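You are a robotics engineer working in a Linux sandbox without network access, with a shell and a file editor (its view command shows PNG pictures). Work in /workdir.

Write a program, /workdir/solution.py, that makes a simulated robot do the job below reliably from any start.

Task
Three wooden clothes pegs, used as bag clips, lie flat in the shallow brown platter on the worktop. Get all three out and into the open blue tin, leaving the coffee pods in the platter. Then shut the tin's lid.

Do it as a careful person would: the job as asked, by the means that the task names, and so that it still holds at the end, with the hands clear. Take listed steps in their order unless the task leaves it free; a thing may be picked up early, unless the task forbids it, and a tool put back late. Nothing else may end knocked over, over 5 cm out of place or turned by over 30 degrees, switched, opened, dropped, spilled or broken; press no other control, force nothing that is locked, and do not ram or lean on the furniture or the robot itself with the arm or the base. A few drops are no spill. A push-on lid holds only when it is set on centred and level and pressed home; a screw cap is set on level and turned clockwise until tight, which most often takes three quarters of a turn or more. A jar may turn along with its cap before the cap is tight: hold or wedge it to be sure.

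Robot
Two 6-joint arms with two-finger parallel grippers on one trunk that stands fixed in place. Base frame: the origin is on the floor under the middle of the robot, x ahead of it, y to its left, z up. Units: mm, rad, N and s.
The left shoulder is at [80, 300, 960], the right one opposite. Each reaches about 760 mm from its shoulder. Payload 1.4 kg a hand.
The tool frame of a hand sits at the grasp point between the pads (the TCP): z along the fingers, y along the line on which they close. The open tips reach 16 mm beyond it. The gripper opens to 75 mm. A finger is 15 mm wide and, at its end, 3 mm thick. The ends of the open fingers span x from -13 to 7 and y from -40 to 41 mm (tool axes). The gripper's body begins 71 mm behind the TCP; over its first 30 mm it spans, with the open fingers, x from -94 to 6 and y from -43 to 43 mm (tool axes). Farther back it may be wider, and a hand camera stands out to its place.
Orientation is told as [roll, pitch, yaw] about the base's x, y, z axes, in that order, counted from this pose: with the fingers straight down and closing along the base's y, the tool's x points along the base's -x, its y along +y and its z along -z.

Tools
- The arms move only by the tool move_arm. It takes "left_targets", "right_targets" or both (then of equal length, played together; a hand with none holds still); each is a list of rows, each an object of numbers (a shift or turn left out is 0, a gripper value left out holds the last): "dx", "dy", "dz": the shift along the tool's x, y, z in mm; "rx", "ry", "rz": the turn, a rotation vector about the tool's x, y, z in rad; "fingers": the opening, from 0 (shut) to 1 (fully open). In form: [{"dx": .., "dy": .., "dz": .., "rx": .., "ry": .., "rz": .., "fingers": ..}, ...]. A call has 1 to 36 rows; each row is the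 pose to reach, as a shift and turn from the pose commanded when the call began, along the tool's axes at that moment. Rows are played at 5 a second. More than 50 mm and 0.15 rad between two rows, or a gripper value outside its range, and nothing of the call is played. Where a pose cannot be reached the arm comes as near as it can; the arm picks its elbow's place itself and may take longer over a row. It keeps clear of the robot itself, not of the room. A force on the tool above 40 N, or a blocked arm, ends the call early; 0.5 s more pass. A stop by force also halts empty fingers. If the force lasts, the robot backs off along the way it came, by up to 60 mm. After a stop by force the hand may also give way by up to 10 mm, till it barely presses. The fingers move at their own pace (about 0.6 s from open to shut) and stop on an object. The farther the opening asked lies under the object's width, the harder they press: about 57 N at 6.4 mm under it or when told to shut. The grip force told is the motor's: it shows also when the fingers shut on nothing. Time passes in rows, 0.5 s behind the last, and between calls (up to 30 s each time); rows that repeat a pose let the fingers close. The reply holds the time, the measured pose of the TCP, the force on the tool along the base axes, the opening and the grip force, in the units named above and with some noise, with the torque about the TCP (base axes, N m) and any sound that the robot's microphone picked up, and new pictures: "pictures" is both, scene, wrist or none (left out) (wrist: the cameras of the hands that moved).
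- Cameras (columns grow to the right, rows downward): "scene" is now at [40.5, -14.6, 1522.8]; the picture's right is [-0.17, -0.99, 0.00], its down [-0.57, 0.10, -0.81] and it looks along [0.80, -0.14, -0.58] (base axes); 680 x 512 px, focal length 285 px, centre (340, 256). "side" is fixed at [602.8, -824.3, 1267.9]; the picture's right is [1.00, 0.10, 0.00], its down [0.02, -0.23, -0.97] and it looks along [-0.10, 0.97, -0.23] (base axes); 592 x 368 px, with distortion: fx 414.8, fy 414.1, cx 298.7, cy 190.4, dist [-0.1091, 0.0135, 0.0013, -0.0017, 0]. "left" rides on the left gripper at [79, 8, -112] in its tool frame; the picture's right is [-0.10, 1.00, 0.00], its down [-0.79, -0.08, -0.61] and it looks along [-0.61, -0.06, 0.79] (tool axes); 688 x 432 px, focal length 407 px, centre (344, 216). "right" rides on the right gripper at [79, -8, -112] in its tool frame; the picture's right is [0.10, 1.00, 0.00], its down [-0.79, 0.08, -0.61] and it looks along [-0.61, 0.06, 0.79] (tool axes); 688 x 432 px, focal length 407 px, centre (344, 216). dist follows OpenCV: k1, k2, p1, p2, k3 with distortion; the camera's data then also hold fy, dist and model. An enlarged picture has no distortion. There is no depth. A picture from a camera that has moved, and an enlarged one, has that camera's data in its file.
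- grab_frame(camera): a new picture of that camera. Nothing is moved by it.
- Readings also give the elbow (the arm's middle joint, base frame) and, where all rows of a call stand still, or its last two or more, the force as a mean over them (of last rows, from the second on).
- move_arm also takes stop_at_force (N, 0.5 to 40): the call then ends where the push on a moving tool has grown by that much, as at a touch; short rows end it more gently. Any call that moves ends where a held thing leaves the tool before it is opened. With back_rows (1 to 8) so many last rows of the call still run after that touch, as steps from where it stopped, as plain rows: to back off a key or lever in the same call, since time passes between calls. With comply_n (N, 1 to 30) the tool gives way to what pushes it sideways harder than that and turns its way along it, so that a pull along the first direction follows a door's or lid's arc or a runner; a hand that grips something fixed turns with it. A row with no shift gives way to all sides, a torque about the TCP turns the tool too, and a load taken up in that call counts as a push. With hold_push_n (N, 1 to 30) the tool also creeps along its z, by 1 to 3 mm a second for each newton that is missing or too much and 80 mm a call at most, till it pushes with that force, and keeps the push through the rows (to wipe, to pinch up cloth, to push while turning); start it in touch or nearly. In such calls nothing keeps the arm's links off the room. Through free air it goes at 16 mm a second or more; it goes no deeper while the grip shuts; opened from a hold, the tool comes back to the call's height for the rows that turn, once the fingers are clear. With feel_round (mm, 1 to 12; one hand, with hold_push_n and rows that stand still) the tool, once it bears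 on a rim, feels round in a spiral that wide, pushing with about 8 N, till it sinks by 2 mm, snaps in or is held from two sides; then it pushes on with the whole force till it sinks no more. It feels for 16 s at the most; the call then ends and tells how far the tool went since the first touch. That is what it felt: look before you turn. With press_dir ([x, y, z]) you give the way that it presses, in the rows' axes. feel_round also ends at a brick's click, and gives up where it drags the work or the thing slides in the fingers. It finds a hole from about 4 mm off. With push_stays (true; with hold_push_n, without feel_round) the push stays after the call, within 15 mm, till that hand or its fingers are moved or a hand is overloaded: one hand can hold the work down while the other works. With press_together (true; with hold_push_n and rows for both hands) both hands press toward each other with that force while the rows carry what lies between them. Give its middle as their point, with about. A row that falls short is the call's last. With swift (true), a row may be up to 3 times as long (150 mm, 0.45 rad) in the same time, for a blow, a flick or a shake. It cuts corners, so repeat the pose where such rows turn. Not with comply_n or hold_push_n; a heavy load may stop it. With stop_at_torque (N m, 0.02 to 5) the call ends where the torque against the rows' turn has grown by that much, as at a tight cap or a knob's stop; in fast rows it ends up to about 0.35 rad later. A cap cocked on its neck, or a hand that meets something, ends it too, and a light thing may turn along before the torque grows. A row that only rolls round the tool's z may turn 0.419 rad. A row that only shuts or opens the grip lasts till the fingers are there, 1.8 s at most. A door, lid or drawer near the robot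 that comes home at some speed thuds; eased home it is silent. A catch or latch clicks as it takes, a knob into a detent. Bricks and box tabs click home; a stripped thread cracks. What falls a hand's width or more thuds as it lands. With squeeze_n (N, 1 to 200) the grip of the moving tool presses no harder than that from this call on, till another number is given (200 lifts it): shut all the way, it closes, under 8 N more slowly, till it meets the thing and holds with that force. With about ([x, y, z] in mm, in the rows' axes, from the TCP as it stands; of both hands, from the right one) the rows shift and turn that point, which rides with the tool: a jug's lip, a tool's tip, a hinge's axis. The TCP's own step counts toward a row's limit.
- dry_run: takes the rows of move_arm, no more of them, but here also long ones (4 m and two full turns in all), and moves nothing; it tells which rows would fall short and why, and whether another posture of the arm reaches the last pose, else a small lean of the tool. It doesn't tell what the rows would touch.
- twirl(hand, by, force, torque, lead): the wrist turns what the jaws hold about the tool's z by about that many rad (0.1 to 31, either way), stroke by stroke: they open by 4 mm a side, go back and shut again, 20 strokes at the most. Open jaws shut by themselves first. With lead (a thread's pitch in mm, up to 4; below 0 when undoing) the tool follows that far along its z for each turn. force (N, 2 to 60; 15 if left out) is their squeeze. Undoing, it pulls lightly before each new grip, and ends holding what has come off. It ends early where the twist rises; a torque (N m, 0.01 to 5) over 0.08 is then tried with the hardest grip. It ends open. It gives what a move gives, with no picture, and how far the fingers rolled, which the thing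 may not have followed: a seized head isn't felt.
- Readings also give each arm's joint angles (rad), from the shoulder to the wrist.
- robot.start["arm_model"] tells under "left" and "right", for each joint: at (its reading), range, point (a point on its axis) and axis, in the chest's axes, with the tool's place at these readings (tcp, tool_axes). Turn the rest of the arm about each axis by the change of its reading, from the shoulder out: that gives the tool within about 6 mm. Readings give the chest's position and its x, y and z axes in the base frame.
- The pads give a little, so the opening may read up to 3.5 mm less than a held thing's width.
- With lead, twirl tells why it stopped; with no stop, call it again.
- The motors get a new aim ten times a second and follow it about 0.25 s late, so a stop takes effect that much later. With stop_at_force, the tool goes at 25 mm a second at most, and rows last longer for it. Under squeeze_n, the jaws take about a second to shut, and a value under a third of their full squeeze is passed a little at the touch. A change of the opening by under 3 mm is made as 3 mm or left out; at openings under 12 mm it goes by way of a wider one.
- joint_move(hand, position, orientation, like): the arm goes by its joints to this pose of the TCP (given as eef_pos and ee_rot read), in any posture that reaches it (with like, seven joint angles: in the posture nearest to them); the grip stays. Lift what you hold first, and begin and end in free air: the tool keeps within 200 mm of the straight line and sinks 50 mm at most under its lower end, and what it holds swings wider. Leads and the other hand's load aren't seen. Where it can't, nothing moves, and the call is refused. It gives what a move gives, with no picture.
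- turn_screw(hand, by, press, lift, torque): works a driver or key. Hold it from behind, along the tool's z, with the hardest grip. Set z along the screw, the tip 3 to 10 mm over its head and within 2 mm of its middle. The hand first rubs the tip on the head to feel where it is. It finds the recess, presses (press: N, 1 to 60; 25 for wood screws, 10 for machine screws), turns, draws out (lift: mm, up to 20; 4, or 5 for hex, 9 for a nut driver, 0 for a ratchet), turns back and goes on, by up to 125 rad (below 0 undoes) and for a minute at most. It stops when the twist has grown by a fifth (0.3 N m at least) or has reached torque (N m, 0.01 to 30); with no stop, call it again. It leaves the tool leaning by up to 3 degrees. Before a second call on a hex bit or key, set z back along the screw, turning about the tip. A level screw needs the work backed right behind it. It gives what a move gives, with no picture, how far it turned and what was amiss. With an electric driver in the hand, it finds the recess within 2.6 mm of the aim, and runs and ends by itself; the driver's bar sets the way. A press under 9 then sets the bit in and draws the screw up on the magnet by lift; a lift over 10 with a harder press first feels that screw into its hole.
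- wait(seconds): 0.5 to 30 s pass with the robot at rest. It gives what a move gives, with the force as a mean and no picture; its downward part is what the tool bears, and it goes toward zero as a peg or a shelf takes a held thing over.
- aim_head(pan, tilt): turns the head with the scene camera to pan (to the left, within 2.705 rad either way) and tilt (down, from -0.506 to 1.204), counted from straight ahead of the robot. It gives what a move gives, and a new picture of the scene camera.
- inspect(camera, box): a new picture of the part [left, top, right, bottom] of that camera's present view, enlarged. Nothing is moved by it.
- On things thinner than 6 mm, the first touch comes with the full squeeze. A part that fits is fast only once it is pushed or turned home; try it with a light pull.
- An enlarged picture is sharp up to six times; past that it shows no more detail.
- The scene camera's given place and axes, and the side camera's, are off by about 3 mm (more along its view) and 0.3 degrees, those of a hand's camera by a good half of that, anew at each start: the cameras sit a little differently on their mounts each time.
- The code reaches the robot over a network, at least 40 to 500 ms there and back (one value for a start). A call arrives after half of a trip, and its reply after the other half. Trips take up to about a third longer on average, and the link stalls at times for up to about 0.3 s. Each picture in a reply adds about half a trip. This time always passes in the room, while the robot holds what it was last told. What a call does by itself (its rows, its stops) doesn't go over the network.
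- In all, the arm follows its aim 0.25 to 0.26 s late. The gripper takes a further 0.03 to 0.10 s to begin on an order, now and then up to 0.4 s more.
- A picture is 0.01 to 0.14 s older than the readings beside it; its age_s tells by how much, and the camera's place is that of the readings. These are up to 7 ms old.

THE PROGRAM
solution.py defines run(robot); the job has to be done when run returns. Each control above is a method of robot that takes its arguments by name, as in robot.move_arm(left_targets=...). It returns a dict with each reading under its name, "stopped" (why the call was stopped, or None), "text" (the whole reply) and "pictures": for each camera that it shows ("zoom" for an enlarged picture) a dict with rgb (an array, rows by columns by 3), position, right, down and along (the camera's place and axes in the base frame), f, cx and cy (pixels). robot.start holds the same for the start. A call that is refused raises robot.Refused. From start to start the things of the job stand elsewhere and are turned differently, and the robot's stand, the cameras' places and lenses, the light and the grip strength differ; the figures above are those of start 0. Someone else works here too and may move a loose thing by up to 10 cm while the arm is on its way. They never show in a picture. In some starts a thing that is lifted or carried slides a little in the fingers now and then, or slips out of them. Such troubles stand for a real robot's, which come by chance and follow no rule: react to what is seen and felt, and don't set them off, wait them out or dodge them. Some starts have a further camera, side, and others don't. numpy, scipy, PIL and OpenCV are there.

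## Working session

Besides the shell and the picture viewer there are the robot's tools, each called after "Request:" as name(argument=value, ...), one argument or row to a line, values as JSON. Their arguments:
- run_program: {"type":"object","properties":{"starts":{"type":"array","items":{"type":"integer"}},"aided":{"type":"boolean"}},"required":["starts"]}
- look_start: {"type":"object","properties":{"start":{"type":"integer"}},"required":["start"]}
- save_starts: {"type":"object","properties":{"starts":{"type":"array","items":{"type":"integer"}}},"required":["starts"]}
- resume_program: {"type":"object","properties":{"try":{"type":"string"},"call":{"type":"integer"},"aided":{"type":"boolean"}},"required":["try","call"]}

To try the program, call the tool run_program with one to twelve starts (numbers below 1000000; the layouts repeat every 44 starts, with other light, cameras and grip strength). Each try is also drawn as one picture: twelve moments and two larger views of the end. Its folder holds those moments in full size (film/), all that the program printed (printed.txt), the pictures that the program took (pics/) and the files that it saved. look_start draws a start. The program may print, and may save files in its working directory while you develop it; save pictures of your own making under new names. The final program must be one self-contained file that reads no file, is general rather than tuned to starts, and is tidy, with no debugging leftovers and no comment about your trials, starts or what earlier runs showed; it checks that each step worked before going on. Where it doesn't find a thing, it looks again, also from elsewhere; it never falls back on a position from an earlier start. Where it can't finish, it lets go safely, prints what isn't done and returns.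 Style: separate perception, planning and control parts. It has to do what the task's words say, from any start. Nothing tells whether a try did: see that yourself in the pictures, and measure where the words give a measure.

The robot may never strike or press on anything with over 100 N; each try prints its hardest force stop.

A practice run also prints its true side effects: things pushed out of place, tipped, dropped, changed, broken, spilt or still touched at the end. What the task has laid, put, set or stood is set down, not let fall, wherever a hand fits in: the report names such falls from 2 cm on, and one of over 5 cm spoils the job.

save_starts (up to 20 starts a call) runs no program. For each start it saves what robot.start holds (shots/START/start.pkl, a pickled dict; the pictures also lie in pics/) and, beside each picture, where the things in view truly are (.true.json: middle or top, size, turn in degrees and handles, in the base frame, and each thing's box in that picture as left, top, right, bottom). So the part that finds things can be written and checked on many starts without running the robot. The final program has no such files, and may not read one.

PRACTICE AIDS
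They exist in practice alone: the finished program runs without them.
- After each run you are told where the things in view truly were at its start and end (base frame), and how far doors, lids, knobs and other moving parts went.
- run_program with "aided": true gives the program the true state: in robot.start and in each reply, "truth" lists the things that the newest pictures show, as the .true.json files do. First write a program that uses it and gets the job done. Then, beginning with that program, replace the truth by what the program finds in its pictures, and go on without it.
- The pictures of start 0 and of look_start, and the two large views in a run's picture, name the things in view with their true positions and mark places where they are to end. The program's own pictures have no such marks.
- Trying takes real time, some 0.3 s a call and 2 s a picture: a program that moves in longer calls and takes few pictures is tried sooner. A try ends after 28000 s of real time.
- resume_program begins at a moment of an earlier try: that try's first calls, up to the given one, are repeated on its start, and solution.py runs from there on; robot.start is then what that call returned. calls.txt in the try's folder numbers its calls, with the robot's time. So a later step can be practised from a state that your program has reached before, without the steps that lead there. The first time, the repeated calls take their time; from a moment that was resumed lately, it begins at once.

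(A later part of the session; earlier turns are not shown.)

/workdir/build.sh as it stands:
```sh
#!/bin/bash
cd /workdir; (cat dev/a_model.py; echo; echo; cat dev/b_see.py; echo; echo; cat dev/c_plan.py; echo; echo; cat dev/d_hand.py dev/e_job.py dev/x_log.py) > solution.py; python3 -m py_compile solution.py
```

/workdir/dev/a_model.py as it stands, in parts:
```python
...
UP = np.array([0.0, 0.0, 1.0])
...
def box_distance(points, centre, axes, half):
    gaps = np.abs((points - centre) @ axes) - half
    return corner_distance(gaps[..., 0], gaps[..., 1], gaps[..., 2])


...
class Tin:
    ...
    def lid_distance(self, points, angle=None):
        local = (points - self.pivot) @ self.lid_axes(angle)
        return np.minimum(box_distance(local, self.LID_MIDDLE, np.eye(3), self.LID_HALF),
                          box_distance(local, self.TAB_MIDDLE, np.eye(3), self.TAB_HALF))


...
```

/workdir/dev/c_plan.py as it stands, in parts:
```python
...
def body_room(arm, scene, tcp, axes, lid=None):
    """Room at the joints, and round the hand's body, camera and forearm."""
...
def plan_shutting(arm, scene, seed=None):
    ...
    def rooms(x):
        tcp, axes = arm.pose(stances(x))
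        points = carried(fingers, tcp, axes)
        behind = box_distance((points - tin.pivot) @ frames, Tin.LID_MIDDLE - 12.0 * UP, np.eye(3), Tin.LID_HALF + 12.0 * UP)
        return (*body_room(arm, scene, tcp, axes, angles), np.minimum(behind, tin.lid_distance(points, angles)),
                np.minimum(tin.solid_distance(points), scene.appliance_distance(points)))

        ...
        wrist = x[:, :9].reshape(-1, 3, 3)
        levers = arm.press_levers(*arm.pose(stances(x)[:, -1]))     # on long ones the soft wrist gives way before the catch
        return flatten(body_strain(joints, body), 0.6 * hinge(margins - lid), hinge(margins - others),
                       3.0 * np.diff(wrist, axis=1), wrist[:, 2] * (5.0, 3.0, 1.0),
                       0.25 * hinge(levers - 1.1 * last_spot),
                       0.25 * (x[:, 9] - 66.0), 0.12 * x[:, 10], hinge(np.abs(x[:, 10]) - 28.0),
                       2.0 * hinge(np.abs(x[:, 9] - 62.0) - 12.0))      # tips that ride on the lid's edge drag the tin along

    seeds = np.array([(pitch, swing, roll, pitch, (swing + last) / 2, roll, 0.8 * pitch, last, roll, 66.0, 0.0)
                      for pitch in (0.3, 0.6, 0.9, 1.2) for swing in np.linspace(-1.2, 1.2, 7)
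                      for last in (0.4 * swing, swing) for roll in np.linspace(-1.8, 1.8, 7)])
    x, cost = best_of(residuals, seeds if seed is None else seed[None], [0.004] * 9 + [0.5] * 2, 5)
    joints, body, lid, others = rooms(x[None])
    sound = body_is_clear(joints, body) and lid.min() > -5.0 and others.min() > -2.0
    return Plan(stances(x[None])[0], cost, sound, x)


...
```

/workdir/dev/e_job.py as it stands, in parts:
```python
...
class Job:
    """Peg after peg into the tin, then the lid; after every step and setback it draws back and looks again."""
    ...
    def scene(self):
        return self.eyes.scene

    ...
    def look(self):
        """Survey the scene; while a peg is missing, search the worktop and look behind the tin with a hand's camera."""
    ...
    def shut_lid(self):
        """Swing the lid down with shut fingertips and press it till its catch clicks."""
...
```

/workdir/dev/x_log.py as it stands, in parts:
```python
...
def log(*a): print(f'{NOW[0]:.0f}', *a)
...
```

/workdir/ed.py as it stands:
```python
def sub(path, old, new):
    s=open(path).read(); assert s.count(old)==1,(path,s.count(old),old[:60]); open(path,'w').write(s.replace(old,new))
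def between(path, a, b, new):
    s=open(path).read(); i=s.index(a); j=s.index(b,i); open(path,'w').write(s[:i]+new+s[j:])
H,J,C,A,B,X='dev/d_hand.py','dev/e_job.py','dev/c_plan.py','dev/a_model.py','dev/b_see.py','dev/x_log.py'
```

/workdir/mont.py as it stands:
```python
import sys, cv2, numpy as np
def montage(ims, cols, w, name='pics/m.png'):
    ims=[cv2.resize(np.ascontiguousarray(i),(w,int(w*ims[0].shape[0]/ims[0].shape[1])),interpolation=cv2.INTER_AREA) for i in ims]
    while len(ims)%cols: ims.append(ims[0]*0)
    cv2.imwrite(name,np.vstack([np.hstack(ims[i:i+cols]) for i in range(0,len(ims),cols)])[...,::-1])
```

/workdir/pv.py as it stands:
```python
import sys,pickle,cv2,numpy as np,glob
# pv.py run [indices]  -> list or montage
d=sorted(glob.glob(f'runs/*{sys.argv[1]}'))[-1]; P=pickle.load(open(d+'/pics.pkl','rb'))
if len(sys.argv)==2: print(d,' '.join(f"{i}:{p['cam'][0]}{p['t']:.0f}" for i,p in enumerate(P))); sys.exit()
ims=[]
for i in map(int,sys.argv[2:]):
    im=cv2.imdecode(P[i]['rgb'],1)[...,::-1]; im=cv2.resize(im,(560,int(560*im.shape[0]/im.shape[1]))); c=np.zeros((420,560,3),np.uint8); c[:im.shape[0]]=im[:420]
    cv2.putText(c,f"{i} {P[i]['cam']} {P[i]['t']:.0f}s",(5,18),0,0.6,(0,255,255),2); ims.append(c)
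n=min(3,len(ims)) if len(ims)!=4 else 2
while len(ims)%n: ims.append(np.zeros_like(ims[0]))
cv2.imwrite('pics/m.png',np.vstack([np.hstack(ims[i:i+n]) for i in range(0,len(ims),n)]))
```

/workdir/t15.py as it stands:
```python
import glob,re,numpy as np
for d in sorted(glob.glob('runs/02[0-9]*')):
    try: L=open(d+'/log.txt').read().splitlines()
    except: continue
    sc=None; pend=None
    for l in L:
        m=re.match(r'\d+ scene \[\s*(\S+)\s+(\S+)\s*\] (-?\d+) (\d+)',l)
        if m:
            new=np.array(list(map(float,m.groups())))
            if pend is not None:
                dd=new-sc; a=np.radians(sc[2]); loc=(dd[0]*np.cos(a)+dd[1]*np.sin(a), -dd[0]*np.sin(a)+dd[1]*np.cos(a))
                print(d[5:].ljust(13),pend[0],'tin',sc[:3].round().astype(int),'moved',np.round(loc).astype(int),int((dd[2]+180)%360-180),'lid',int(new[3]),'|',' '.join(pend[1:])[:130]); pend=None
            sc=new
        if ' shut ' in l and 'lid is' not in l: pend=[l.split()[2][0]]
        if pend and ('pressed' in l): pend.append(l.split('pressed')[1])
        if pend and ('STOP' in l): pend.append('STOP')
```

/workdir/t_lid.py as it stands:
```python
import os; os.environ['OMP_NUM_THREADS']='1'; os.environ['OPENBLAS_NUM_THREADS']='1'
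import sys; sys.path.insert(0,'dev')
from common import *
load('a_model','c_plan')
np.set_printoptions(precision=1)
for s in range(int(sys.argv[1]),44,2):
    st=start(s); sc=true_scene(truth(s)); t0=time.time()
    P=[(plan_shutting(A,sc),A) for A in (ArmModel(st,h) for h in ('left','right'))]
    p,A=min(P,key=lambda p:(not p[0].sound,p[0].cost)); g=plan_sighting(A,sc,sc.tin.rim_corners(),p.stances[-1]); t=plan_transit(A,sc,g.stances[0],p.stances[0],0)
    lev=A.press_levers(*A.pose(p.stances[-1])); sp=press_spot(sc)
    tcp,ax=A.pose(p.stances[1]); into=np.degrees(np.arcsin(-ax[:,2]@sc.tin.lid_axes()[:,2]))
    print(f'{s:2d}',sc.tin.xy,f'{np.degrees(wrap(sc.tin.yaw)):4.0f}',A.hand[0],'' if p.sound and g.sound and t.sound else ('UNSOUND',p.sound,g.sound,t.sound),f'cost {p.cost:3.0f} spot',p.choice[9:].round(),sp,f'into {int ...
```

```bash
cd /workdir && python3 - <<'E'
from ed import *
sub(C,"""        behind = box_distance((points - tin.pivot) @ frames, Tin.LID_MIDDLE - 12.0 * UP, np.eye(3), Tin.LID_HALF + 12.0 * UP)
        return (*body_room(arm, scene, tcp, axes, angles), np.minimum(behind, tin.lid_distance(points, angles)),
""","""        local = (points - tin.pivot) @ frames
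        flank = np.clip(0.5 * (np.abs(local[..., 1]) - 24.0), 0.0, 10.0) * (local[..., 0] < 80.0)     # may push on the lid's side edge
        lid = np.minimum(box_distance(local, Tin.LID_MIDDLE - 12.0 * UP, np.eye(3), Tin.LID_HALF + 12.0 * UP) + flank,
                         box_distance(local, Tin.TAB_MIDDLE, np.eye(3), Tin.TAB_HALF) - 6.0)
        return (*body_room(arm, scene, tcp, axes, angles), lid,
""")
sub(C,"""    seeds = np.array([(pitch, swing, roll, pitch, (swing + last) / 2, roll, 0.8 * pitch, last, roll, 66.0, 0.0)
                      for pitch in (0.3, 0.6, 0.9, 1.2) for swing in np.linspace(-1.2, 1.2, 7)
                      for last in (0.4 * swing, swing) for roll in np.linspace(-1.8, 1.8, 7)])
""","""    seeds = np.array([(*np.linspace((pitch, swing, roll), (*last, roll), 3).ravel(), 68.0, 20.0 * swing)
                      for pitch in (0.3, 0.6, 0.9, 1.2) for swing in np.linspace(-1.15, 1.15, 7)
                      for last in ((0.8 * pitch, swing), (0.8 * pitch, 0.4 * swing), (0.4, 0.3 * swing))
                      for roll in np.linspace(-1.8, 1.8, 7)])
""")
sub(C,"[0.004] * 9 + [0.5] * 2, 5)","[0.004] * 9 + [0.5] * 2, 8)")
E
time (python3 t_lid.py 0 > /tmp/l0 & python3 t_lid.py 1 > /tmp/l1; wait); sort -n /tmp/l0 /tmp/l1
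```

```text
 0 [545. -63.]    0 r  cost  36 spot [73. 29.] 72.0 into -23 lever 85 [ 1.1  0.8 -0.6] [ 0.6  0.6 -0.6]
 1 [437.  30.]  -52 r  cost   8 spot [65.  0.] 72.0 into 17 lever 79 [0.7 0.6 1.8] [0.3 0.2 1.8]
 2 [385. 235.]  127 l  cost   5 spot [66. -0.] 72.0 into 34 lever 62 [ 0.8 -0.4 -1.2] [ 0.2 -0.1 -1.1]
 3 [467. 142.]   42 l  cost   8 spot [ 66. -12.] 72.0 into 11 lever 79 [ 0.7 -0.8 -1.2] [ 0.3 -0.2 -1.2]
 4 [425.  73.]  -43 r  cost  25 spot [66. 13.] 64.0 into 6 lever 84 [0.9 0.4 1.8] [0.4 0.1 1.8]
 5 [ 429. -113.] -130 r  cost   5 spot [66.  0.] 72.0 into 36 lever 62 [0.8 0.3 1.2] [0.3 0.1 1.2]
 6 [422. 102.]  -81 l  cost   8 spot [66.  8.] 72.0 into 10 lever 79 [0.8 1.  1.2] [0.2 0.2 1.1]
 7 [427. 126.]  -77 l  cost   8 spot [66.  8.] 72.0 into 10 lever 79 [0.8 1.  1.1] [0.2 0.2 1.1]
 8 [591.  23.]  161 l  cost 109 spot [66.  0.] 72.0 into 47 lever 101 [ 1.3 -0.3 -1.2] [ 1.1 -0.8 -1.1]
 9 [457.  84.]   90 l  cost   5 spot [66. -2.] 72.0 into 26 lever 49 [ 0.9 -0.4 -0.6] [ 0.4 -0.1 -0.6]
10 [433. 262.]   93 l  cost   5 spot [66. -0.] 72.0 into 27 lever 79 [ 0.6 -0.7 -1.2] [ 0.2 -0.2 -1.2]
11 [419. 227.]  165 l  cost   5 spot [66. -1.] 72.0 into 38 lever 58 [ 0.9 -0.3 -1.3] [ 0.2 -0.1 -1.1]
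12 [459. 224.]   86 l  cost   5 spot [66. -0.] 72.0 into 27 lever 79 [ 0.6 -0.7 -1.2] [ 0.2 -0.2 -1.2]
13 [629.  82.]  -43 l  cost 373 spot [76. 34.] 69.0 into -56 lever 133 [ 1.2  0.3 -0.4] [ 0.8  0.6 -0.6]
14 [499. 178.]  176 l  cost   6 spot [66.  0.] 72.0 into 35 lever 65 [ 0.9 -0.1  1.3] [ 0.3 -0.1  1.2]
15 [455. 190.]   99 l  cost   5 spot [66. -2.] 72.0 into 25 lever 45 [ 0.9 -0.4 -0.6] [ 0.3 -0.1 -0.6]
16 [532. -82.]   99 r  cost  11 spot [66. -7.] 72.0 into 16 lever 81 [ 0.9 -0.8 -1.2] [ 0.5 -0.2 -1.1]
17 [539. 110.]  122 l  cost  15 spot [66. -0.] 72.0 into 32 lever 89 [ 0.6 -0.6 -1.8] [ 0.4 -0.2 -1.7]
18 [440. 205.] -163 l  cost   5 spot [66.  0.] 72.0 into 35 lever 62 [0.8 0.4 1.2] [0.2 0.1 1.2]
19 [436. 158.]  -49 l  cost  26 spot [68. 26.] 72.0 into -4 lever 80 [1.2 1.1 1.3] [0.3 0.2 1.1]
20 [426. 102.]  -61 l  cost  22 spot [70. 27.] 72.0 into -2 lever 45 [ 1.   1.1 -0.5] [ 0.3  0.4 -0.6]
21 [429. 164.]  129 l  cost   5 spot [66. -0.] 72.0 into 35 lever 62 [ 0.8 -0.4 -1.2] [ 0.2 -0.1 -1.2]
22 [575.  40.] -162 l  cost  90 spot [66. -0.] 72.0 into 59 lever 102 [1.2 0.8 0.3] [1.1 0.8 0.3]
23 [478. 200.] -146 l  cost   6 spot [66.  0.] 72.0 into 33 lever 63 [0.9 0.4 1.2] [0.3 0.1 1.2]
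24 [422.  72.]  107 l  cost   5 spot [66. -0.] 72.0 into 35 lever 63 [ 0.9 -0.4 -1.2] [ 0.3 -0.1 -1.2]
25 [451. 208.]   -7 l  cost  48 spot [ 73. -27.] 72.0 into -23 lever 42 [ 1.2 -1.1  0.6] [ 0.3 -0.4  0.6]
26 [439. 173.]  150 l  cost   5 spot [66. -0.] 72.0 into 35 lever 43 [ 0.9  0.1 -1.3] [ 0.2  0.1 -1.2]
27 [ 587. -156.]  -36 r  cost  82 spot [66. 21.] 59.0 into -5 lever 91 [1.2 0.7 0.5] [0.7 0.4 0.2]
28 [458. -10.] -125 r  cost   8 spot [66.  1.] 72.0 into 37 lever 79 [0.9 0.4 1.8] [0.3 0.1 1.8]
29 [447. 230.]  104 l  cost   4 spot [66. -1.] 72.0 into 35 lever 65 [ 0.6 -0.7 -0.6] [ 0.3 -0.2 -0.6]
30 [424.  36.]   89 l  cost   6 spot [66. -2.] 72.0 into 30 lever 48 [ 0.9 -0.4 -0.7] [ 0.4 -0.1 -0.6]
31 [416. 133.]   -3 l  cost  33 spot [ 71. -26.] 50.0 into -11 lever 49 [ 1.1 -1.1  0.5] [ 0.3 -0.3  0.7]
32 [438. 172.]   15 l  cost  17 spot [ 70. -21.] 72.0 into -1 lever 44 [ 1.  -1.1  0.5] [ 0.3 -0.4  0.6]
33 [396. 164.]   97 l  cost   4 spot [66. -0.] 72.0 into 36 lever 64 [ 0.6 -0.7 -0.6] [ 0.2 -0.2 -0.6]
34 [393. 146.]   -3 l  cost  27 spot [ 74. -24.] 72.0 into -14 lever 79 [ 0.5 -0.9 -2.4] [ 0.3 -0.2 -1.9]
35 [435. 154.]    0 l  cost  27 spot [ 73. -28.] 69.0 into -12 lever 40 [ 1.1 -1.1  0.6] [ 0.3 -0.3  0.6]
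36 [ 598. -141.]  124 r  cost  68 spot [66. -3.] 72.0 into 45 lever 102 [ 1.2 -0.8 -0.6] [ 0.8 -0.6 -0.4]
37 [483. 206.]   24 l  cost  15 spot [ 68. -22.] 72.0 into -10 lever 70 [ 0.8 -0.8  0.6] [ 0.3 -0.5  0.6]
38 [490. 163.]   39 l  cost   9 spot [ 67. -10.] 72.0 into 9 lever 79 [ 0.9 -0.9 -1.2] [ 0.3 -0.2 -1.2]
39 [529. 152.]  156 l  cost   8 spot [66. -4.] 72.0 into 36 lever 80 [ 0.9 -0.4 -1.8] [ 0.3 -0.1 -1.8]
40 [461. 197.]  162 l  cost   6 spot [65. -0.] 72.0 into 34 lever 52 [ 0.9 -0.4  1.4] [ 0.3 -0.2  1.3]
41 [439. 181.]   -8 l  cost  50 spot [ 74. -27.] 72.0 into -20 lever 54 [ 1.2 -1.1  0.6] [ 0.4 -0.3  0.6]
42 [475. 225.]  -89 l  cost   6 spot [66.  4.] 72.0 into 22 lever 79 [0.6 0.8 1.2] [0.3 0.2 1.2]
43 [426. 251.]   46 l  cost   9 spot [ 66. -10.] 66.0 into 10 lever 71 [ 0.8 -1.  -1.1] [ 0.2 -0.2 -1. ]
real	0m40.914s
user	1m18.371s
sys	0m1.938s
```

```bash
cd /workdir && cat > dev/x_lid.py <<'E'

def lid_step(self):
    self.stowed = 3
    self.look(); scene = self.scene
    log('scene', scene.tin.xy, round(np.degrees(scene.tin.yaw)), round(np.degrees(scene.tin.lid)))
    self.latched = self.latched and scene.tin.lid < 0.2
    if self.latched or self.tries["lid"] >= 3: return False
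    self.shut_lid(); return True
Job.step = lid_step
Job.STEPS = 6
E
./build.sh; cat dev/x_lid.py >> solution.py
```

```text
(no output)
```

Request:
run_program(
  starts=[880,893,905,911,914,915,921,899,900,912,917,907],
  aided=true,
)

```text
start 880: the program ran to its end; ended at 74 s after 53 calls; force stops 0; side effects: none; picture: runs/034_start880/film.png
truly, at the start (base frame, mm): clothes peg middle [705.0, -105.0, 891.0], turned 0.0 degrees; soda tin middle [545.0, -63.0, 937.0], turned -90.0 degrees; clothes peg middle [702.0, -145.0, 891.0], turned 0.0 degrees; clothes peg middle [734.0, -198.0, 891.0], turned 8.0 degrees; soda tin lid middle [606.0, -63.0, 1040.0], turned to 105.0 degrees (shut 0.0, open 105.0); coffee maker switch middle [746.0, 260.0, 898.0], turned to -10.0 degrees (shut -10.0, open 10.0); cutlery drawer middle [700.0, -138.0, 728.0], slid to 0.0 (shut 0.0, open 368.0); platter middle [760.0, -130.0, 899.0], turned 0.0 degrees; baking cupboard door middle [525.0, 212.0, 494.0], turned to 0.0 degrees (shut 0.0, open 105.0); coffee pod middle [771.0, -100.0, 897.0], turned 0.0 degrees; coffee pod middle [800.0, -150.0, 897.0], turned 0.0 degrees; coffee pad middle [800.0, 450.0, 899.0], turned 0.0 degrees; coffee jug middle [801.0, 312.0, 1010.0], turned 150.0 degrees; sink left door middle [525.0, -478.0, 494.0], turned to 0.0 degrees (shut 0.0, open 105.0)
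truly, at the end (base frame, mm): clothes peg middle [705.0, -105.0, 891.0], turned 0.0 degrees; soda tin middle [545.0, -63.0, 937.0], turned -91.0 degrees; clothes peg middle [702.0, -145.0, 891.0], turned 0.0 degrees; clothes peg middle [734.0, -198.0, 891.0], turned 8.0 degrees; soda tin lid middle [543.0, -63.0, 1000.0], turned to -0.0 degrees (shut 0.0, open 105.0)
truly, parts that move: soda tin lid turns from 0 (shut) to 105 (open) degrees: 105 at the start, -0 to 105 on the way, -0 at the end; coffee maker switch turns from -10 (shut) to 10 (open) degrees: -10 at the start, -10 to -10 on the way, -10 at the end; cutlery drawer slides from 0 (shut) to 368 (open) mm: 0 at the start, 0 to 0 on the way, 0 at the end; baking cupboard door turns from 0 (shut) to 105 (open) degrees: 0 at the start, 0 to 0 on the way, 0 at the end; sink left door turns from 0 (shut) to 105 (open) degrees: 0 at the start, 0 to 0 on the way, 0 at the end; pod machine lid turns from 0 (shut) to 100 (open) degrees: -0 at the start, -0 to -0 on the way, -0 at the end; kettle lid turns from 0 (shut) to 82 (open) degrees: -0 at the start, -0 to -0 on the way, -0 at the end; pod coffee machine cup key slides from 0 (shut) to 3 (open) mm: -0 at the start, -0 to -0 on the way, -0 at the end

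start 893: the program ran to its end; ended at 92 s after 57 calls; force stops 0; side effects: soda tin was pushed out of place; picture: runs/034_start893/film.png
truly, at the start (base frame, mm): clothes peg middle [805.0, -105.0, 891.0], turned 0.0 degrees; soda tin middle [629.0, 82.0, 937.0], turned -133.0 degrees; clothes peg middle [802.0, -145.0, 891.0], turned 0.0 degrees; clothes peg middle [834.0, -198.0, 891.0], turned 8.0 degrees; soda tin lid middle [673.0, 40.0, 1040.0], turned to 105.0 degrees (shut 0.0, open 105.0); coffee maker switch middle [846.0, 260.0, 898.0], turned to -10.0 degrees (shut -10.0, open 10.0)
truly, at the end (base frame, mm): clothes peg middle [805.0, -105.0, 891.0], turned 0.0 degrees; soda tin middle [678.0, 160.0, 937.0], turned -158.0 degrees; clothes peg middle [802.0, -145.0, 891.0], turned 0.0 degrees; clothes peg middle [834.0, -198.0, 891.0], turned 8.0 degrees; soda tin lid middle [677.0, 162.0, 1000.0], turned to -0.0 degrees (shut 0.0, open 105.0)
truly, parts that move: soda tin lid turns from 0 (shut) to 105 (open) degrees: 105 at the start, -0 to 105 on the way, -0 at the end; coffee maker switch turns from -10 (shut) to 10 (open) degrees: -10 at the start, -10 to -10 on the way, -10 at the end; pod machine lid turns from 0 (shut) to 100 (open) degrees: -0 at the start, -0 to -0 on the way, -0 at the end; cutlery drawer slides from 0 (shut) to 368 (open) mm: 0 at the start, 0 to 0 on the way, 0 at the end; pod coffee machine cup key slides from 0 (shut) to 3 (open) mm: -0 at the start, -0 to -0 on the way, -0 at the end

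start 905: the program ran to its end; ended at 72 s after 50 calls; force stops 0; side effects: none; picture: runs/034_start905/film.png
truly, at the start (base frame, mm): clothes peg middle [605.0, -5.0, 891.0], turned 0.0 degrees; soda tin middle [451.0, 208.0, 937.0], turned -97.0 degrees; clothes peg middle [602.0, -45.0, 891.0], turned 0.0 degrees; clothes peg middle [634.0, -98.0, 891.0], turned 8.0 degrees; soda tin lid middle [511.0, 201.0, 1040.0], turned to 105.0 degrees (shut 0.0, open 105.0); coffee maker switch middle [646.0, 360.0, 898.0], turned to -10.0 degrees (shut -10.0, open 10.0); baking cupboard door middle [425.0, 312.0, 494.0], turned to 0.0 degrees (shut 0.0, open 105.0); sink left door middle [425.0, -378.0, 494.0], turned to 0.0 degrees (shut 0.0, open 105.0); cutlery drawer middle [600.0, -38.0, 728.0], slid to 0.0 (shut 0.0, open 368.0); coffee jug middle [701.0, 412.0, 1010.0], turned 150.0 degrees; platter middle [660.0, -30.0, 899.0], turned 0.0 degrees
truly, at the end (base frame, mm): clothes peg middle [605.0, -5.0, 891.0], turned 0.0 degrees; soda tin middle [451.0, 207.0, 937.0], turned -97.0 degrees; clothes peg middle [602.0, -45.0, 891.0], turned 0.0 degrees; clothes peg middle [634.0, -98.0, 891.0], turned 8.0 degrees; soda tin lid middle [449.0, 207.0, 1000.0], turned to -0.0 degrees (shut 0.0, open 105.0); coffee maker switch middle [646.0, 360.0, 898.0], turned to -10.0 degrees (shut -10.0, open 10.0)
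truly, parts that move: soda tin lid turns from 0 (shut) to 105 (open) degrees: 105 at the start, -0 to 105 on the way, -0 at the end; coffee maker switch turns from -10 (shut) to 10 (open) degrees: -10 at the start, -10 to -10 on the way, -10 at the end; baking cupboard door turns from 0 (shut) to 105 (open) degrees: 0 at the start, 0 to 0 on the way, 0 at the end; sink left door turns from 0 (shut) to 105 (open) degrees: 0 at the start, 0 to 0 on the way, 0 at the end; cutlery drawer slides from 0 (shut) to 368 (open) mm: 0 at the start, 0 to 0 on the way, 0 at the end; pod machine lid turns from 0 (shut) to 100 (open) degrees: -0 at the start, -0 to -0 on the way, -0 at the end; pod coffee machine cup key slides from 0 (shut) to 3 (open) mm: -0 at the start, -0 to -0 on the way, -0 at the end

start 911: the program ran to its end; ended at 63 s after 47 calls; force stops 0; side effects: none; picture: runs/034_start911/film.png
truly, at the start (base frame, mm): clothes peg middle [605.0, 95.0, 891.0], turned 0.0 degrees; soda tin middle [416.0, 133.0, 937.0], turned -93.0 degrees; clothes peg middle [602.0, 55.0, 891.0], turned 0.0 degrees; clothes peg middle [634.0, 2.0, 891.0], turned 8.0 degrees; soda tin lid middle [477.0, 129.0, 1040.0], turned to 105.0 degrees (shut 0.0, open 105.0); coffee maker switch middle [646.0, 460.0, 898.0], turned to -10.0 degrees (shut -10.0, open 10.0); cutlery drawer middle [600.0, 62.0, 728.0], slid to 0.0 (shut 0.0, open 368.0); sink left door middle [425.0, -278.0, 494.0], turned to 0.0 degrees (shut 0.0, open 105.0); coffee pod middle [671.0, 100.0, 897.0], turned 0.0 degrees; platter middle [660.0, 70.0, 899.0], turned 0.0 degrees; baking cupboard door middle [425.0, 412.0, 494.0], turned to 0.0 degrees (shut 0.0, open 105.0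)
truly, at the end (base frame, mm): clothes peg middle [605.0, 95.0, 891.0], turned 0.0 degrees; soda tin middle [415.0, 133.0, 937.0], turned -92.0 degrees; clothes peg middle [602.0, 55.0, 891.0], turned 0.0 degrees; clothes peg middle [634.0, 2.0, 891.0], turned 8.0 degrees; soda tin lid middle [414.0, 133.0, 1000.0], turned to -0.0 degrees (shut 0.0, open 105.0); coffee maker switch middle [646.0, 460.0, 898.0], turned to -10.0 degrees (shut -10.0, open 10.0)
truly, parts that move: soda tin lid turns from 0 (shut) to 105 (open) degrees: 105 at the start, -0 to 105 on the way, -0 at the end; coffee maker switch turns from -10 (shut) to 10 (open) degrees: -10 at the start, -10 to -10 on the way, -10 at the end; cutlery drawer slides from 0 (shut) to 368 (open) mm: 0 at the start, 0 to 0 on the way, 0 at the end; sink left door turns from 0 (shut) to 105 (open) degrees: 0 at the start, 0 to 0 on the way, 0 at the end; baking cupboard door turns from 0 (shut) to 105 (open) degrees: 0 at the start, 0 to 0 on the way, 0 at the end; pod machine lid turns from 0 (shut) to 100 (open) degrees: -0 at the start, -0 to -0 on the way, -0 at the end; pod coffee machine cup key slides from 0 (shut) to 3 (open) mm: -0 at the start, -0 to -0 on the way, -0 at the end

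start 914: the program ran to its end; ended at 56 s after 45 calls; force stops 0; side effects: none; picture: runs/034_start914/film.png
truly, at the start (base frame, mm): clothes peg middle [555.0, -55.0, 891.0], turned 0.0 degrees; soda tin middle [393.0, 146.0, 937.0], turned -93.0 degrees; clothes peg middle [552.0, -95.0, 891.0], turned 0.0 degrees; clothes peg middle [584.0, -148.0, 891.0], turned 8.0 degrees; soda tin lid middle [454.0, 143.0, 1040.0], turned to 105.0 degrees (shut 0.0, open 105.0); coffee maker switch middle [596.0, 310.0, 898.0], turned to -10.0 degrees (shut -10.0, open 10.0); cutlery drawer middle [550.0, -88.0, 728.0], slid to 0.0 (shut 0.0, open 368.0); platter middle [610.0, -80.0, 899.0], turned 0.0 degrees; coffee jug middle [651.0, 362.0, 1010.0], turned 150.0 degrees; coffee pad middle [650.0, 500.0, 899.0], turned 0.0 degrees; coffee pod middle [650.0, -100.0, 897.0], turned 0.0 degrees; baking cupboard door middle [375.0, 262.0, 494.0], turned to 0.0 degrees (shut 0.0, open 105.0); coffee pod middle [621.0, -50.0, 897.0], turned 0.0 degrees; wooden board middle [710.0, -315.0, 887.0], turned -3.0 degrees; sink left door middle [375.0, -428.0, 494.0], turned to 0.0 degrees (shut 0.0, open 105.0); coffee pod middle [667.0, -50.0, 897.0], turned 0.0 degrees
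truly, at the end (base frame, mm): clothes peg middle [555.0, -55.0, 891.0], turned 0.0 degrees; soda tin middle [393.0, 146.0, 937.0], turned -93.0 degrees; clothes peg middle [552.0, -95.0, 891.0], turned 0.0 degrees; clothes peg middle [584.0, -148.0, 891.0], turned 8.0 degrees; soda tin lid middle [391.0, 146.0, 1000.0], turned to -0.0 degrees (shut 0.0, open 105.0); coffee maker switch middle [596.0, 310.0, 898.0], turned to -10.0 degrees (shut -10.0, open 10.0); coffee jug middle [651.0, 362.0, 1010.0], turned 150.0 degrees; coffee pad middle [650.0, 500.0, 899.0], turned 0.0 degrees
truly, parts that move: soda tin lid turns from 0 (shut) to 105 (open) degrees: 105 at the start, -0 to 105 on the way, -0 at the end; coffee maker switch turns from -10 (shut) to 10 (open) degrees: -10 at the start, -10 to -10 on the way, -10 at the end; cutlery drawer slides from 0 (shut) to 368 (open) mm: 0 at the start, 0 to 0 on the way, 0 at the end; baking cupboard door turns from 0 (shut) to 105 (open) degrees: 0 at the start, 0 to 0 on the way, 0 at the end; sink left door turns from 0 (shut) to 105 (open) degrees: 0 at the start, 0 to 0 on the way, 0 at the end; pod machine lid turns from 0 (shut) to 100 (open) degrees: -0 at the start, -0 to -0 on the way, -0 at the end; pod coffee machine cup key slides from 0 (shut) to 3 (open) mm: -0 at the start, -0 to -0 on the way, -0 at the end

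start 915: the program ran to its end; ended at 74 s after 47 calls; force stops 0; side effects: none; picture: runs/034_start915/film.png
truly, at the start (base frame, mm): clothes peg middle [605.0, -5.0, 891.0], turned 0.0 degrees; soda tin middle [435.0, 154.0, 937.0], turned -90.0 degrees; clothes peg middle [602.0, -45.0, 891.0], turned 0.0 degrees; clothes peg middle [634.0, -98.0, 891.0], turned 8.0 degrees; soda tin lid middle [496.0, 153.0, 1040.0], turned to 105.0 degrees (shut 0.0, open 105.0); coffee maker switch middle [646.0, 360.0, 898.0], turned to -10.0 degrees (shut -10.0, open 10.0); baking cupboard door middle [425.0, 312.0, 494.0], turned to 0.0 degrees (shut 0.0, open 105.0); sink left door middle [425.0, -378.0, 494.0], turned to 0.0 degrees (shut 0.0, open 105.0); cutlery drawer middle [600.0, -38.0, 728.0], slid to 0.0 (shut 0.0, open 368.0); coffee jug middle [701.0, 412.0, 1010.0], turned 150.0 degrees; platter middle [660.0, -30.0, 899.0], turned 0.0 degrees
truly, at the end (base frame, mm): clothes peg middle [605.0, -5.0, 891.0], turned 0.0 degrees; soda tin middle [435.0, 154.0, 937.0], turned -90.0 degrees; clothes peg middle [602.0, -45.0, 891.0], turned 0.0 degrees; clothes peg middle [634.0, -98.0, 891.0], turned 8.0 degrees; soda tin lid middle [434.0, 154.0, 1000.0], turned to -0.0 degrees (shut 0.0, open 105.0); coffee maker switch middle [646.0, 360.0, 898.0], turned to -10.0 degrees (shut -10.0, open 10.0)
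truly, parts that move: soda tin lid turns from 0 (shut) to 105 (open) degrees: 105 at the start, -0 to 105 on the way, -0 at the end; coffee maker switch turns from -10 (shut) to 10 (open) degrees: -10 at the start, -10 to -10 on the way, -10 at the end; baking cupboard door turns from 0 (shut) to 105 (open) degrees: 0 at the start, 0 to 0 on the way, 0 at the end; sink left door turns from 0 (shut) to 105 (open) degrees: 0 at the start, 0 to 0 on the way, 0 at the end; cutlery drawer slides from 0 (shut) to 368 (open) mm: 0 at the start, 0 to 0 on the way, 0 at the end; pod machine lid turns from 0 (shut) to 100 (open) degrees: -0 at the start, -0 to -0 on the way, -0 at the end; pod coffee machine cup key slides from 0 (shut) to 3 (open) mm: -0 at the start, -0 to -0 on the way, -0 at the end

start 921: the program ran to its end; ended at 76 s after 53 calls; force stops 0; side effects: none; picture: runs/034_start921/film.png
truly, at the start (base frame, mm): clothes peg middle [605.0, 95.0, 891.0], turned 0.0 degrees; soda tin middle [439.0, 181.0, 937.0], turned -98.0 degrees; clothes peg middle [602.0, 55.0, 891.0], turned 0.0 degrees; clothes peg middle [634.0, 2.0, 891.0], turned 8.0 degrees; soda tin lid middle [499.0, 173.0, 1040.0], turned to 105.0 degrees (shut 0.0, open 105.0); coffee maker switch middle [646.0, 460.0, 898.0], turned to -10.0 degrees (shut -10.0, open 10.0); sink left door middle [425.0, -278.0, 494.0], turned to 0.0 degrees (shut 0.0, open 105.0); cutlery drawer middle [600.0, 62.0, 728.0], slid to 0.0 (shut 0.0, open 368.0); coffee pod middle [671.0, 100.0, 897.0], turned 0.0 degrees; platter middle [660.0, 70.0, 899.0], turned 0.0 degrees; baking cupboard door middle [425.0, 412.0, 494.0], turned to 0.0 degrees (shut 0.0, open 105.0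)
truly, at the end (base frame, mm): clothes peg middle [605.0, 95.0, 891.0], turned 0.0 degrees; soda tin middle [439.0, 180.0, 937.0], turned -99.0 degrees; clothes peg middle [602.0, 55.0, 891.0], turned 0.0 degrees; clothes peg middle [634.0, 2.0, 891.0], turned 8.0 degrees; soda tin lid middle [438.0, 180.0, 1000.0], turned to -0.0 degrees (shut 0.0, open 105.0); coffee maker switch middle [646.0, 460.0, 898.0], turned to -10.0 degrees (shut -10.0, open 10.0)
truly, parts that move: soda tin lid turns from 0 (shut) to 105 (open) degrees: 105 at the start, -0 to 105 on the way, -0 at the end; coffee maker switch turns from -10 (shut) to 10 (open) degrees: -10 at the start, -10 to -10 on the way, -10 at the end; sink left door turns from 0 (shut) to 105 (open) degrees: 0 at the start, 0 to 0 on the way, 0 at the end; cutlery drawer slides from 0 (shut) to 368 (open) mm: 0 at the start, 0 to 0 on the way, 0 at the end; baking cupboard door turns from 0 (shut) to 105 (open) degrees: 0 at the start, 0 to 0 on the way, 0 at the end; pod machine lid turns from 0 (shut) to 100 (open) degrees: -0 at the start, -0 to -0 on the way, -0 at the end; pod coffee machine cup key slides from 0 (shut) to 3 (open) mm: -0 at the start, -0 to -0 on the way, -0 at the end; kettle lid turns from 0 (shut) to 82 (open) degrees: -0 at the start, -0 to -0 on the way, -0 at the end

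start 899: the program ran to its end; ended at 57 s after 40 calls; force stops 0; side effects: none; picture: runs/034_start899/film.png
truly, at the start (base frame, mm): clothes peg middle [605.0, -5.0, 891.0], turned 0.0 degrees; soda tin middle [436.0, 158.0, 937.0], turned -139.0 degrees; clothes peg middle [602.0, -45.0, 891.0], turned 0.0 degrees; clothes peg middle [634.0, -98.0, 891.0], turned 8.0 degrees; soda tin lid middle [476.0, 112.0, 1040.0], turned to 105.0 degrees (shut 0.0, open 105.0); coffee maker switch middle [646.0, 360.0, 898.0], turned to -10.0 degrees (shut -10.0, open 10.0); baking cupboard door middle [425.0, 312.0, 494.0], turned to 0.0 degrees (shut 0.0, open 105.0); sink left door middle [425.0, -378.0, 494.0], turned to 0.0 degrees (shut 0.0, open 105.0); cutlery drawer middle [600.0, -38.0, 728.0], slid to 0.0 (shut 0.0, open 368.0); coffee jug middle [701.0, 412.0, 1010.0], turned 150.0 degrees; platter middle [660.0, -30.0, 899.0], turned 0.0 degrees
truly, at the end (base frame, mm): clothes peg middle [605.0, -5.0, 891.0], turned 0.0 degrees; soda tin middle [437.0, 158.0, 937.0], turned -140.0 degrees; clothes peg middle [602.0, -45.0, 891.0], turned 0.0 degrees; clothes peg middle [634.0, -98.0, 891.0], turned 8.0 degrees; soda tin lid middle [436.0, 159.0, 1000.0], turned to -0.0 degrees (shut 0.0, open 105.0); coffee maker switch middle [646.0, 360.0, 898.0], turned to -10.0 degrees (shut -10.0, open 10.0)
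truly, parts that move: soda tin lid turns from 0 (shut) to 105 (open) degrees: 105 at the start, -0 to 105 on the way, -0 at the end; coffee maker switch turns from -10 (shut) to 10 (open) degrees: -10 at the start, -10 to -10 on the way, -10 at the end; baking cupboard door turns from 0 (shut) to 105 (open) degrees: 0 at the start, 0 to 0 on the way, 0 at the end; sink left door turns from 0 (shut) to 105 (open) degrees: 0 at the start, 0 to 0 on the way, 0 at the end; cutlery drawer slides from 0 (shut) to 368 (open) mm: 0 at the start, 0 to 0 on the way, 0 at the end; pod machine lid turns from 0 (shut) to 100 (open) degrees: -0 at the start, -0 to -0 on the way, -0 at the end; pod coffee machine cup key slides from 0 (shut) to 3 (open) mm: -0 at the start, -0 to -0 on the way, -0 at the end

start 900: the program ran to its end; ended at 72 s after 48 calls; force stops 0; side effects: none; picture: runs/034_start900/film.png
truly, at the start (base frame, mm): clothes peg middle [605.0, -5.0, 891.0], turned 0.0 degrees; soda tin middle [426.0, 102.0, 937.0], turned -151.0 degrees; clothes peg middle [602.0, -45.0, 891.0], turned 0.0 degrees; clothes peg middle [634.0, -98.0, 891.0], turned 8.0 degrees; soda tin lid middle [455.0, 49.0, 1040.0], turned to 105.0 degrees (shut 0.0, open 105.0); coffee maker switch middle [646.0, 360.0, 898.0], turned to -10.0 degrees (shut -10.0, open 10.0); baking cupboard door middle [425.0, 312.0, 494.0], turned to 0.0 degrees (shut 0.0, open 105.0); sink left door middle [425.0, -378.0, 494.0], turned to 0.0 degrees (shut 0.0, open 105.0); cutlery drawer middle [600.0, -38.0, 728.0], slid to 0.0 (shut 0.0, open 368.0); coffee jug middle [701.0, 412.0, 1010.0], turned 150.0 degrees; platter middle [660.0, -30.0, 899.0], turned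 0.0 degrees
truly, at the end (base frame, mm): clothes peg middle [605.0, -5.0, 891.0], turned 0.0 degrees; soda tin middle [426.0, 102.0, 937.0], turned -152.0 degrees; clothes peg middle [602.0, -45.0, 891.0], turned 0.0 degrees; clothes peg middle [634.0, -98.0, 891.0], turned 8.0 degrees; soda tin lid middle [425.0, 104.0, 1000.0], turned to -0.0 degrees (shut 0.0, open 105.0); coffee maker switch middle [646.0, 360.0, 898.0], turned to -10.0 degrees (shut -10.0, open 10.0)
truly, parts that move: soda tin lid turns from 0 (shut) to 105 (open) degrees: 105 at the start, -0 to 105 on the way, -0 at the end; coffee maker switch turns from -10 (shut) to 10 (open) degrees: -10 at the start, -10 to -10 on the way, -10 at the end; baking cupboard door turns from 0 (shut) to 105 (open) degrees: 0 at the start, 0 to 0 on the way, 0 at the end; sink left door turns from 0 (shut) to 105 (open) degrees: 0 at the start, 0 to 0 on the way, 0 at the end; cutlery drawer slides from 0 (shut) to 368 (open) mm: 0 at the start, 0 to 0 on the way, 0 at the end; pod machine lid turns from 0 (shut) to 100 (open) degrees: -0 at the start, -0 to -0 on the way, -0 at the end

start 912: the program ran to its end; ended at 52 s after 47 calls; force stops 0; side effects: none; picture: runs/034_start912/film.png
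truly, at the start (base frame, mm): clothes peg middle [605.0, 95.0, 891.0], turned 0.0 degrees; soda tin middle [438.0, 172.0, 937.0], turned -75.0 degrees; clothes peg middle [602.0, 55.0, 891.0], turned 0.0 degrees; clothes peg middle [634.0, 2.0, 891.0], turned 8.0 degrees; soda tin lid middle [497.0, 188.0, 1040.0], turned to 105.0 degrees (shut 0.0, open 105.0); sink left door middle [425.0, -278.0, 494.0], turned to 0.0 degrees (shut 0.0, open 105.0); cutlery drawer middle [600.0, 62.0, 728.0], slid to 0.0 (shut 0.0, open 368.0); coffee pod middle [671.0, 100.0, 897.0], turned 0.0 degrees; platter middle [660.0, 70.0, 899.0], turned 0.0 degrees; baking cupboard door middle [425.0, 412.0, 494.0], turned to 0.0 degrees (shut 0.0, open 105.0)
truly, at the end (base frame, mm): clothes peg middle [605.0, 95.0, 891.0], turned 0.0 degrees; soda tin middle [438.0, 172.0, 937.0], turned -75.0 degrees; clothes peg middle [602.0, 55.0, 891.0], turned 0.0 degrees; clothes peg middle [634.0, 2.0, 891.0], turned 8.0 degrees; soda tin lid middle [436.0, 171.0, 1000.0], turned to -0.0 degrees (shut 0.0, open 105.0); coffee maker switch middle [646.0, 460.0, 898.0], turned to -10.0 degrees (shut -10.0, open 10.0)
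truly, parts that move: soda tin lid turns from 0 (shut) to 105 (open) degrees: 105 at the start, -0 to 105 on the way, -0 at the end; sink left door turns from 0 (shut) to 105 (open) degrees: 0 at the start, 0 to 0 on the way, 0 at the end; cutlery drawer slides from 0 (shut) to 368 (open) mm: 0 at the start, 0 to 0 on the way, 0 at the end; baking cupboard door turns from 0 (shut) to 105 (open) degrees: 0 at the start, 0 to 0 on the way, 0 at the end; coffee maker switch turns from -10 (shut) to 10 (open) degrees: -10 at the start, -10 to -10 on the way, -10 at the end; pod machine lid turns from 0 (shut) to 100 (open) degrees: -0 at the start, -0 to -0 on the way, -0 at the end

start 917: the program ran to its end; ended at 61 s after 49 calls; force stops 0; side effects: none; picture: runs/034_start917/film.png
truly, at the start (base frame, mm): clothes peg middle [605.0, -5.0, 891.0], turned 0.0 degrees; soda tin middle [483.0, 206.0, 937.0], turned -66.0 degrees; clothes peg middle [602.0, -45.0, 891.0], turned 0.0 degrees; clothes peg middle [634.0, -98.0, 891.0], turned 8.0 degrees; soda tin lid middle [539.0, 230.0, 1040.0], turned to 105.0 degrees (shut 0.0, open 105.0); coffee maker switch middle [646.0, 360.0, 898.0], turned to -10.0 degrees (shut -10.0, open 10.0); baking cupboard door middle [425.0, 312.0, 494.0], turned to 0.0 degrees (shut 0.0, open 105.0); sink left door middle [425.0, -378.0, 494.0], turned to 0.0 degrees (shut 0.0, open 105.0); cutlery drawer middle [600.0, -38.0, 728.0], slid to 0.0 (shut 0.0, open 368.0); coffee jug middle [701.0, 412.0, 1010.0], turned 150.0 degrees; platter middle [660.0, -30.0, 899.0], turned 0.0 degrees
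truly, at the end (base frame, mm): clothes peg middle [605.0, -5.0, 891.0], turned 0.0 degrees; soda tin middle [483.0, 206.0, 937.0], turned -66.0 degrees; clothes peg middle [602.0, -45.0, 891.0], turned 0.0 degrees; clothes peg middle [634.0, -98.0, 891.0], turned 8.0 degrees; soda tin lid middle [482.0, 205.0, 1000.0], turned to -0.0 degrees (shut 0.0, open 105.0); coffee maker switch middle [646.0, 360.0, 898.0], turned to -10.0 degrees (shut -10.0, open 10.0)
truly, parts that move: soda tin lid turns from 0 (shut) to 105 (open) degrees: 105 at the start, -0 to 105 on the way, -0 at the end; coffee maker switch turns from -10 (shut) to 10 (open) degrees: -10 at the start, -10 to -10 on the way, -10 at the end; baking cupboard door turns from 0 (shut) to 105 (open) degrees: 0 at the start, 0 to 0 on the way, 0 at the end; sink left door turns from 0 (shut) to 105 (open) degrees: 0 at the start, 0 to 0 on the way, 0 at the end; cutlery drawer slides from 0 (shut) to 368 (open) mm: 0 at the start, 0 to 0 on the way, 0 at the end; pod machine lid turns from 0 (shut) to 100 (open) degrees: -0 at the start, -0 to -0 on the way, -0 at the end; pod coffee machine cup key slides from 0 (shut) to 3 (open) mm: -0 at the start, -0 to -0 on the way, -0 at the end

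start 907: the program ran to its end; ended at 86 s after 56 calls; force stops 0; side effects: none; picture: runs/034_start907/film.png
truly, at the start (base frame, mm): clothes peg middle [707.0, -290.0, 891.0], turned -45.0 degrees; soda tin middle [587.0, -156.0, 937.0], turned -126.0 degrees; clothes peg middle [677.0, -316.0, 891.0], turned -45.0 degrees; clothes peg middle [662.0, -376.0, 891.0], turned -37.0 degrees; soda tin lid middle [636.0, -191.0, 1040.0], turned to 105.0 degrees (shut 0.0, open 105.0); cutlery drawer middle [681.0, -310.0, 728.0], slid to 0.0 (shut 0.0, open 368.0); sink left door middle [316.0, -426.0, 494.0], turned to 0.0 degrees (shut 0.0, open 105.0); platter middle [728.0, -346.0, 899.0], turned -45.0 degrees; wooden board middle [633.0, -583.0, 887.0], turned -48.0 degrees; coffee pod middle [742.0, -389.0, 897.0], turned -45.0 degrees
truly, at the end (base frame, mm): clothes peg middle [707.0, -290.0, 891.0], turned -45.0 degrees; soda tin middle [635.0, -138.0, 937.0], turned -139.0 degrees; clothes peg middle [677.0, -316.0, 891.0], turned -45.0 degrees; clothes peg middle [662.0, -376.0, 891.0], turned -37.0 degrees; soda tin lid middle [634.0, -137.0, 1000.0], turned to -0.0 degrees (shut 0.0, open 105.0); wooden board middle [633.0, -583.0, 887.0], turned -48.0 degrees
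truly, parts that move: soda tin lid turns from 0 (shut) to 105 (open) degrees: 105 at the start, -0 to 105 on the way, -0 at the end; cutlery drawer slides from 0 (shut) to 368 (open) mm: 0 at the start, 0 to 0 on the way, 0 at the end; sink left door turns from 0 (shut) to 105 (open) degrees: 0 at the start, 0 to 0 on the way, 0 at the end; pod machine lid turns from 0 (shut) to 100 (open) degrees: -0 at the start, -0 to -0 on the way, -0 at the end; coffee maker switch turns from -10 (shut) to 10 (open) degrees: -10 at the start, -10 to -10 on the way, -10 at the end; kettle lid turns from 0 (shut) to 82 (open) degrees: -0 at the start, -0 to -0 on the way, -0 at the end; pod coffee machine cup key slides from 0 (shut) to 3 (open) mm: -0 at the start, -0 to -0 on the way, -0 at the end
```

```bash
cd /workdir && for s in 893 907; do grep -v found runs/034_start$s/log.txt | cut -c1-200; echo; done; python3 t15.py | grep ^034 | cut -c1-190
```

```text
8    TRUE tin ([629.0, 82.0], -133.0)
8 scene [619.9  85.8] -43 105
8 shut left False 238
16   viewpoint True 2 [-54.2 -22.5  10.6  -0.   -0.    0. ]
20    TRUE tin ([663.0, 129.0], -147.0)
22    TRUE tin ([681.0, 153.0], -153.0)
22   moved? (array([33. , 40.5]), 3, 105) [487, 0, 1033]
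22   HOME tin [652.8 126.3]
22 Setback: the tin has been moved
28   HOME tin [673.3 156. ]
28 scene [673.3 156. ] -64 105
28 shut left True 236
34   viewpoint True 22 [-115.4  -38.2   96.6    0.     0.     0. ]
39   sight tin [-4.  7. -0.] [5.2 4.4 0.1] 0.8 [26523, 26491]
61   touch True [ 4.2 -0.5 12.6]
80   pressed True [0.6 1.8 9.9] wrist [0.78, 0.53, 1.71] [111. 119.  28.] 12 [[84. -5.  1.  8.  2. -0. -9. 14.  2.]]
83    tracked 3 [1 1 3] [0 0 3] [ 1.  1. -6.]
84    TRUE tin ([678.0, 160.0], -158.0)
90 scene [673.4 162.6] -71 0
Not done: 3 peg(s) still lie outside the tin

7    TRUE tin ([587.0, -156.0], -126.0)
7 scene [ 585.1 -155.6] -36 105
7 shut right True 64
16   viewpoint True 1 [-21.2 -20.2  28.7   0.   -0.   -0. ]
22    TRUE tin ([637.0, -139.0], -138.0)
22   moved? (array([51.3, 16.4]), -12, 105) [3779, 0, 11499]
22   HOME tin [ 636.4 -139.3]
22 Setback: the tin has been moved
27 scene [ 634.9 -138.4] -48 105
27 shut right True 94
33   viewpoint True 3 [-32.6 -55.   25.2   0.   -0.   -0. ]
39   sight tin [-4. -9. -1.] [3.4 4.7 0.1] 0.89 [27874, 27853]
58   touch True [1.3 1.4 4.7]
74   pressed True [-1.6  1.9  7.8] wrist [0.94, 0.74, 0.15] [ 97. 104.  22.] 10 [[70. -8. -2.  4.  1.  1. -8. 11.  2.]]
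77    tracked 3 [0 1 8] [0 1 2] [ 0.  1. -6.]
84 scene [ 634.7 -138.7] -48 0
Not done: 3 peg(s) still lie outside the tin
```

```bash
cd /workdir && python3 pv.py 034_start893; python3 ov.py 3 034_start893:5 034_start893:6 034_start893:7; cat runs/034_start893/calls.txt | head -18 | tr '\n' ';'
```

```text
runs/034_start893 0:s8 1:z8 2:z8 3:l8 4:r8 5:z20 6:z22 7:s28 8:z28 9:z28 10:l39 11:z42 12:z43 13:z45 14:z46 15:z48 16:z84 17:s90 18:z90 19:z90
1 3.3 s move_arm;2 6.6 s move_arm;3 8.0 s aim_head;4 8.4 s inspect;5 9.3 s inspect;6 11.3 s grab_frame;7 11.7 s grab_frame;8 16.3 s move_arm;9 20.5 s move_arm;10 20.7 s inspect;11 22.1 s move_arm;12 22.3 s inspect;13 26.9 s move_arm;14 28.1 s aim_head;15 28.5 s inspect;16 29.5 s inspect;17 33.6 s move_arm;18 38.7 s move_arm;
```

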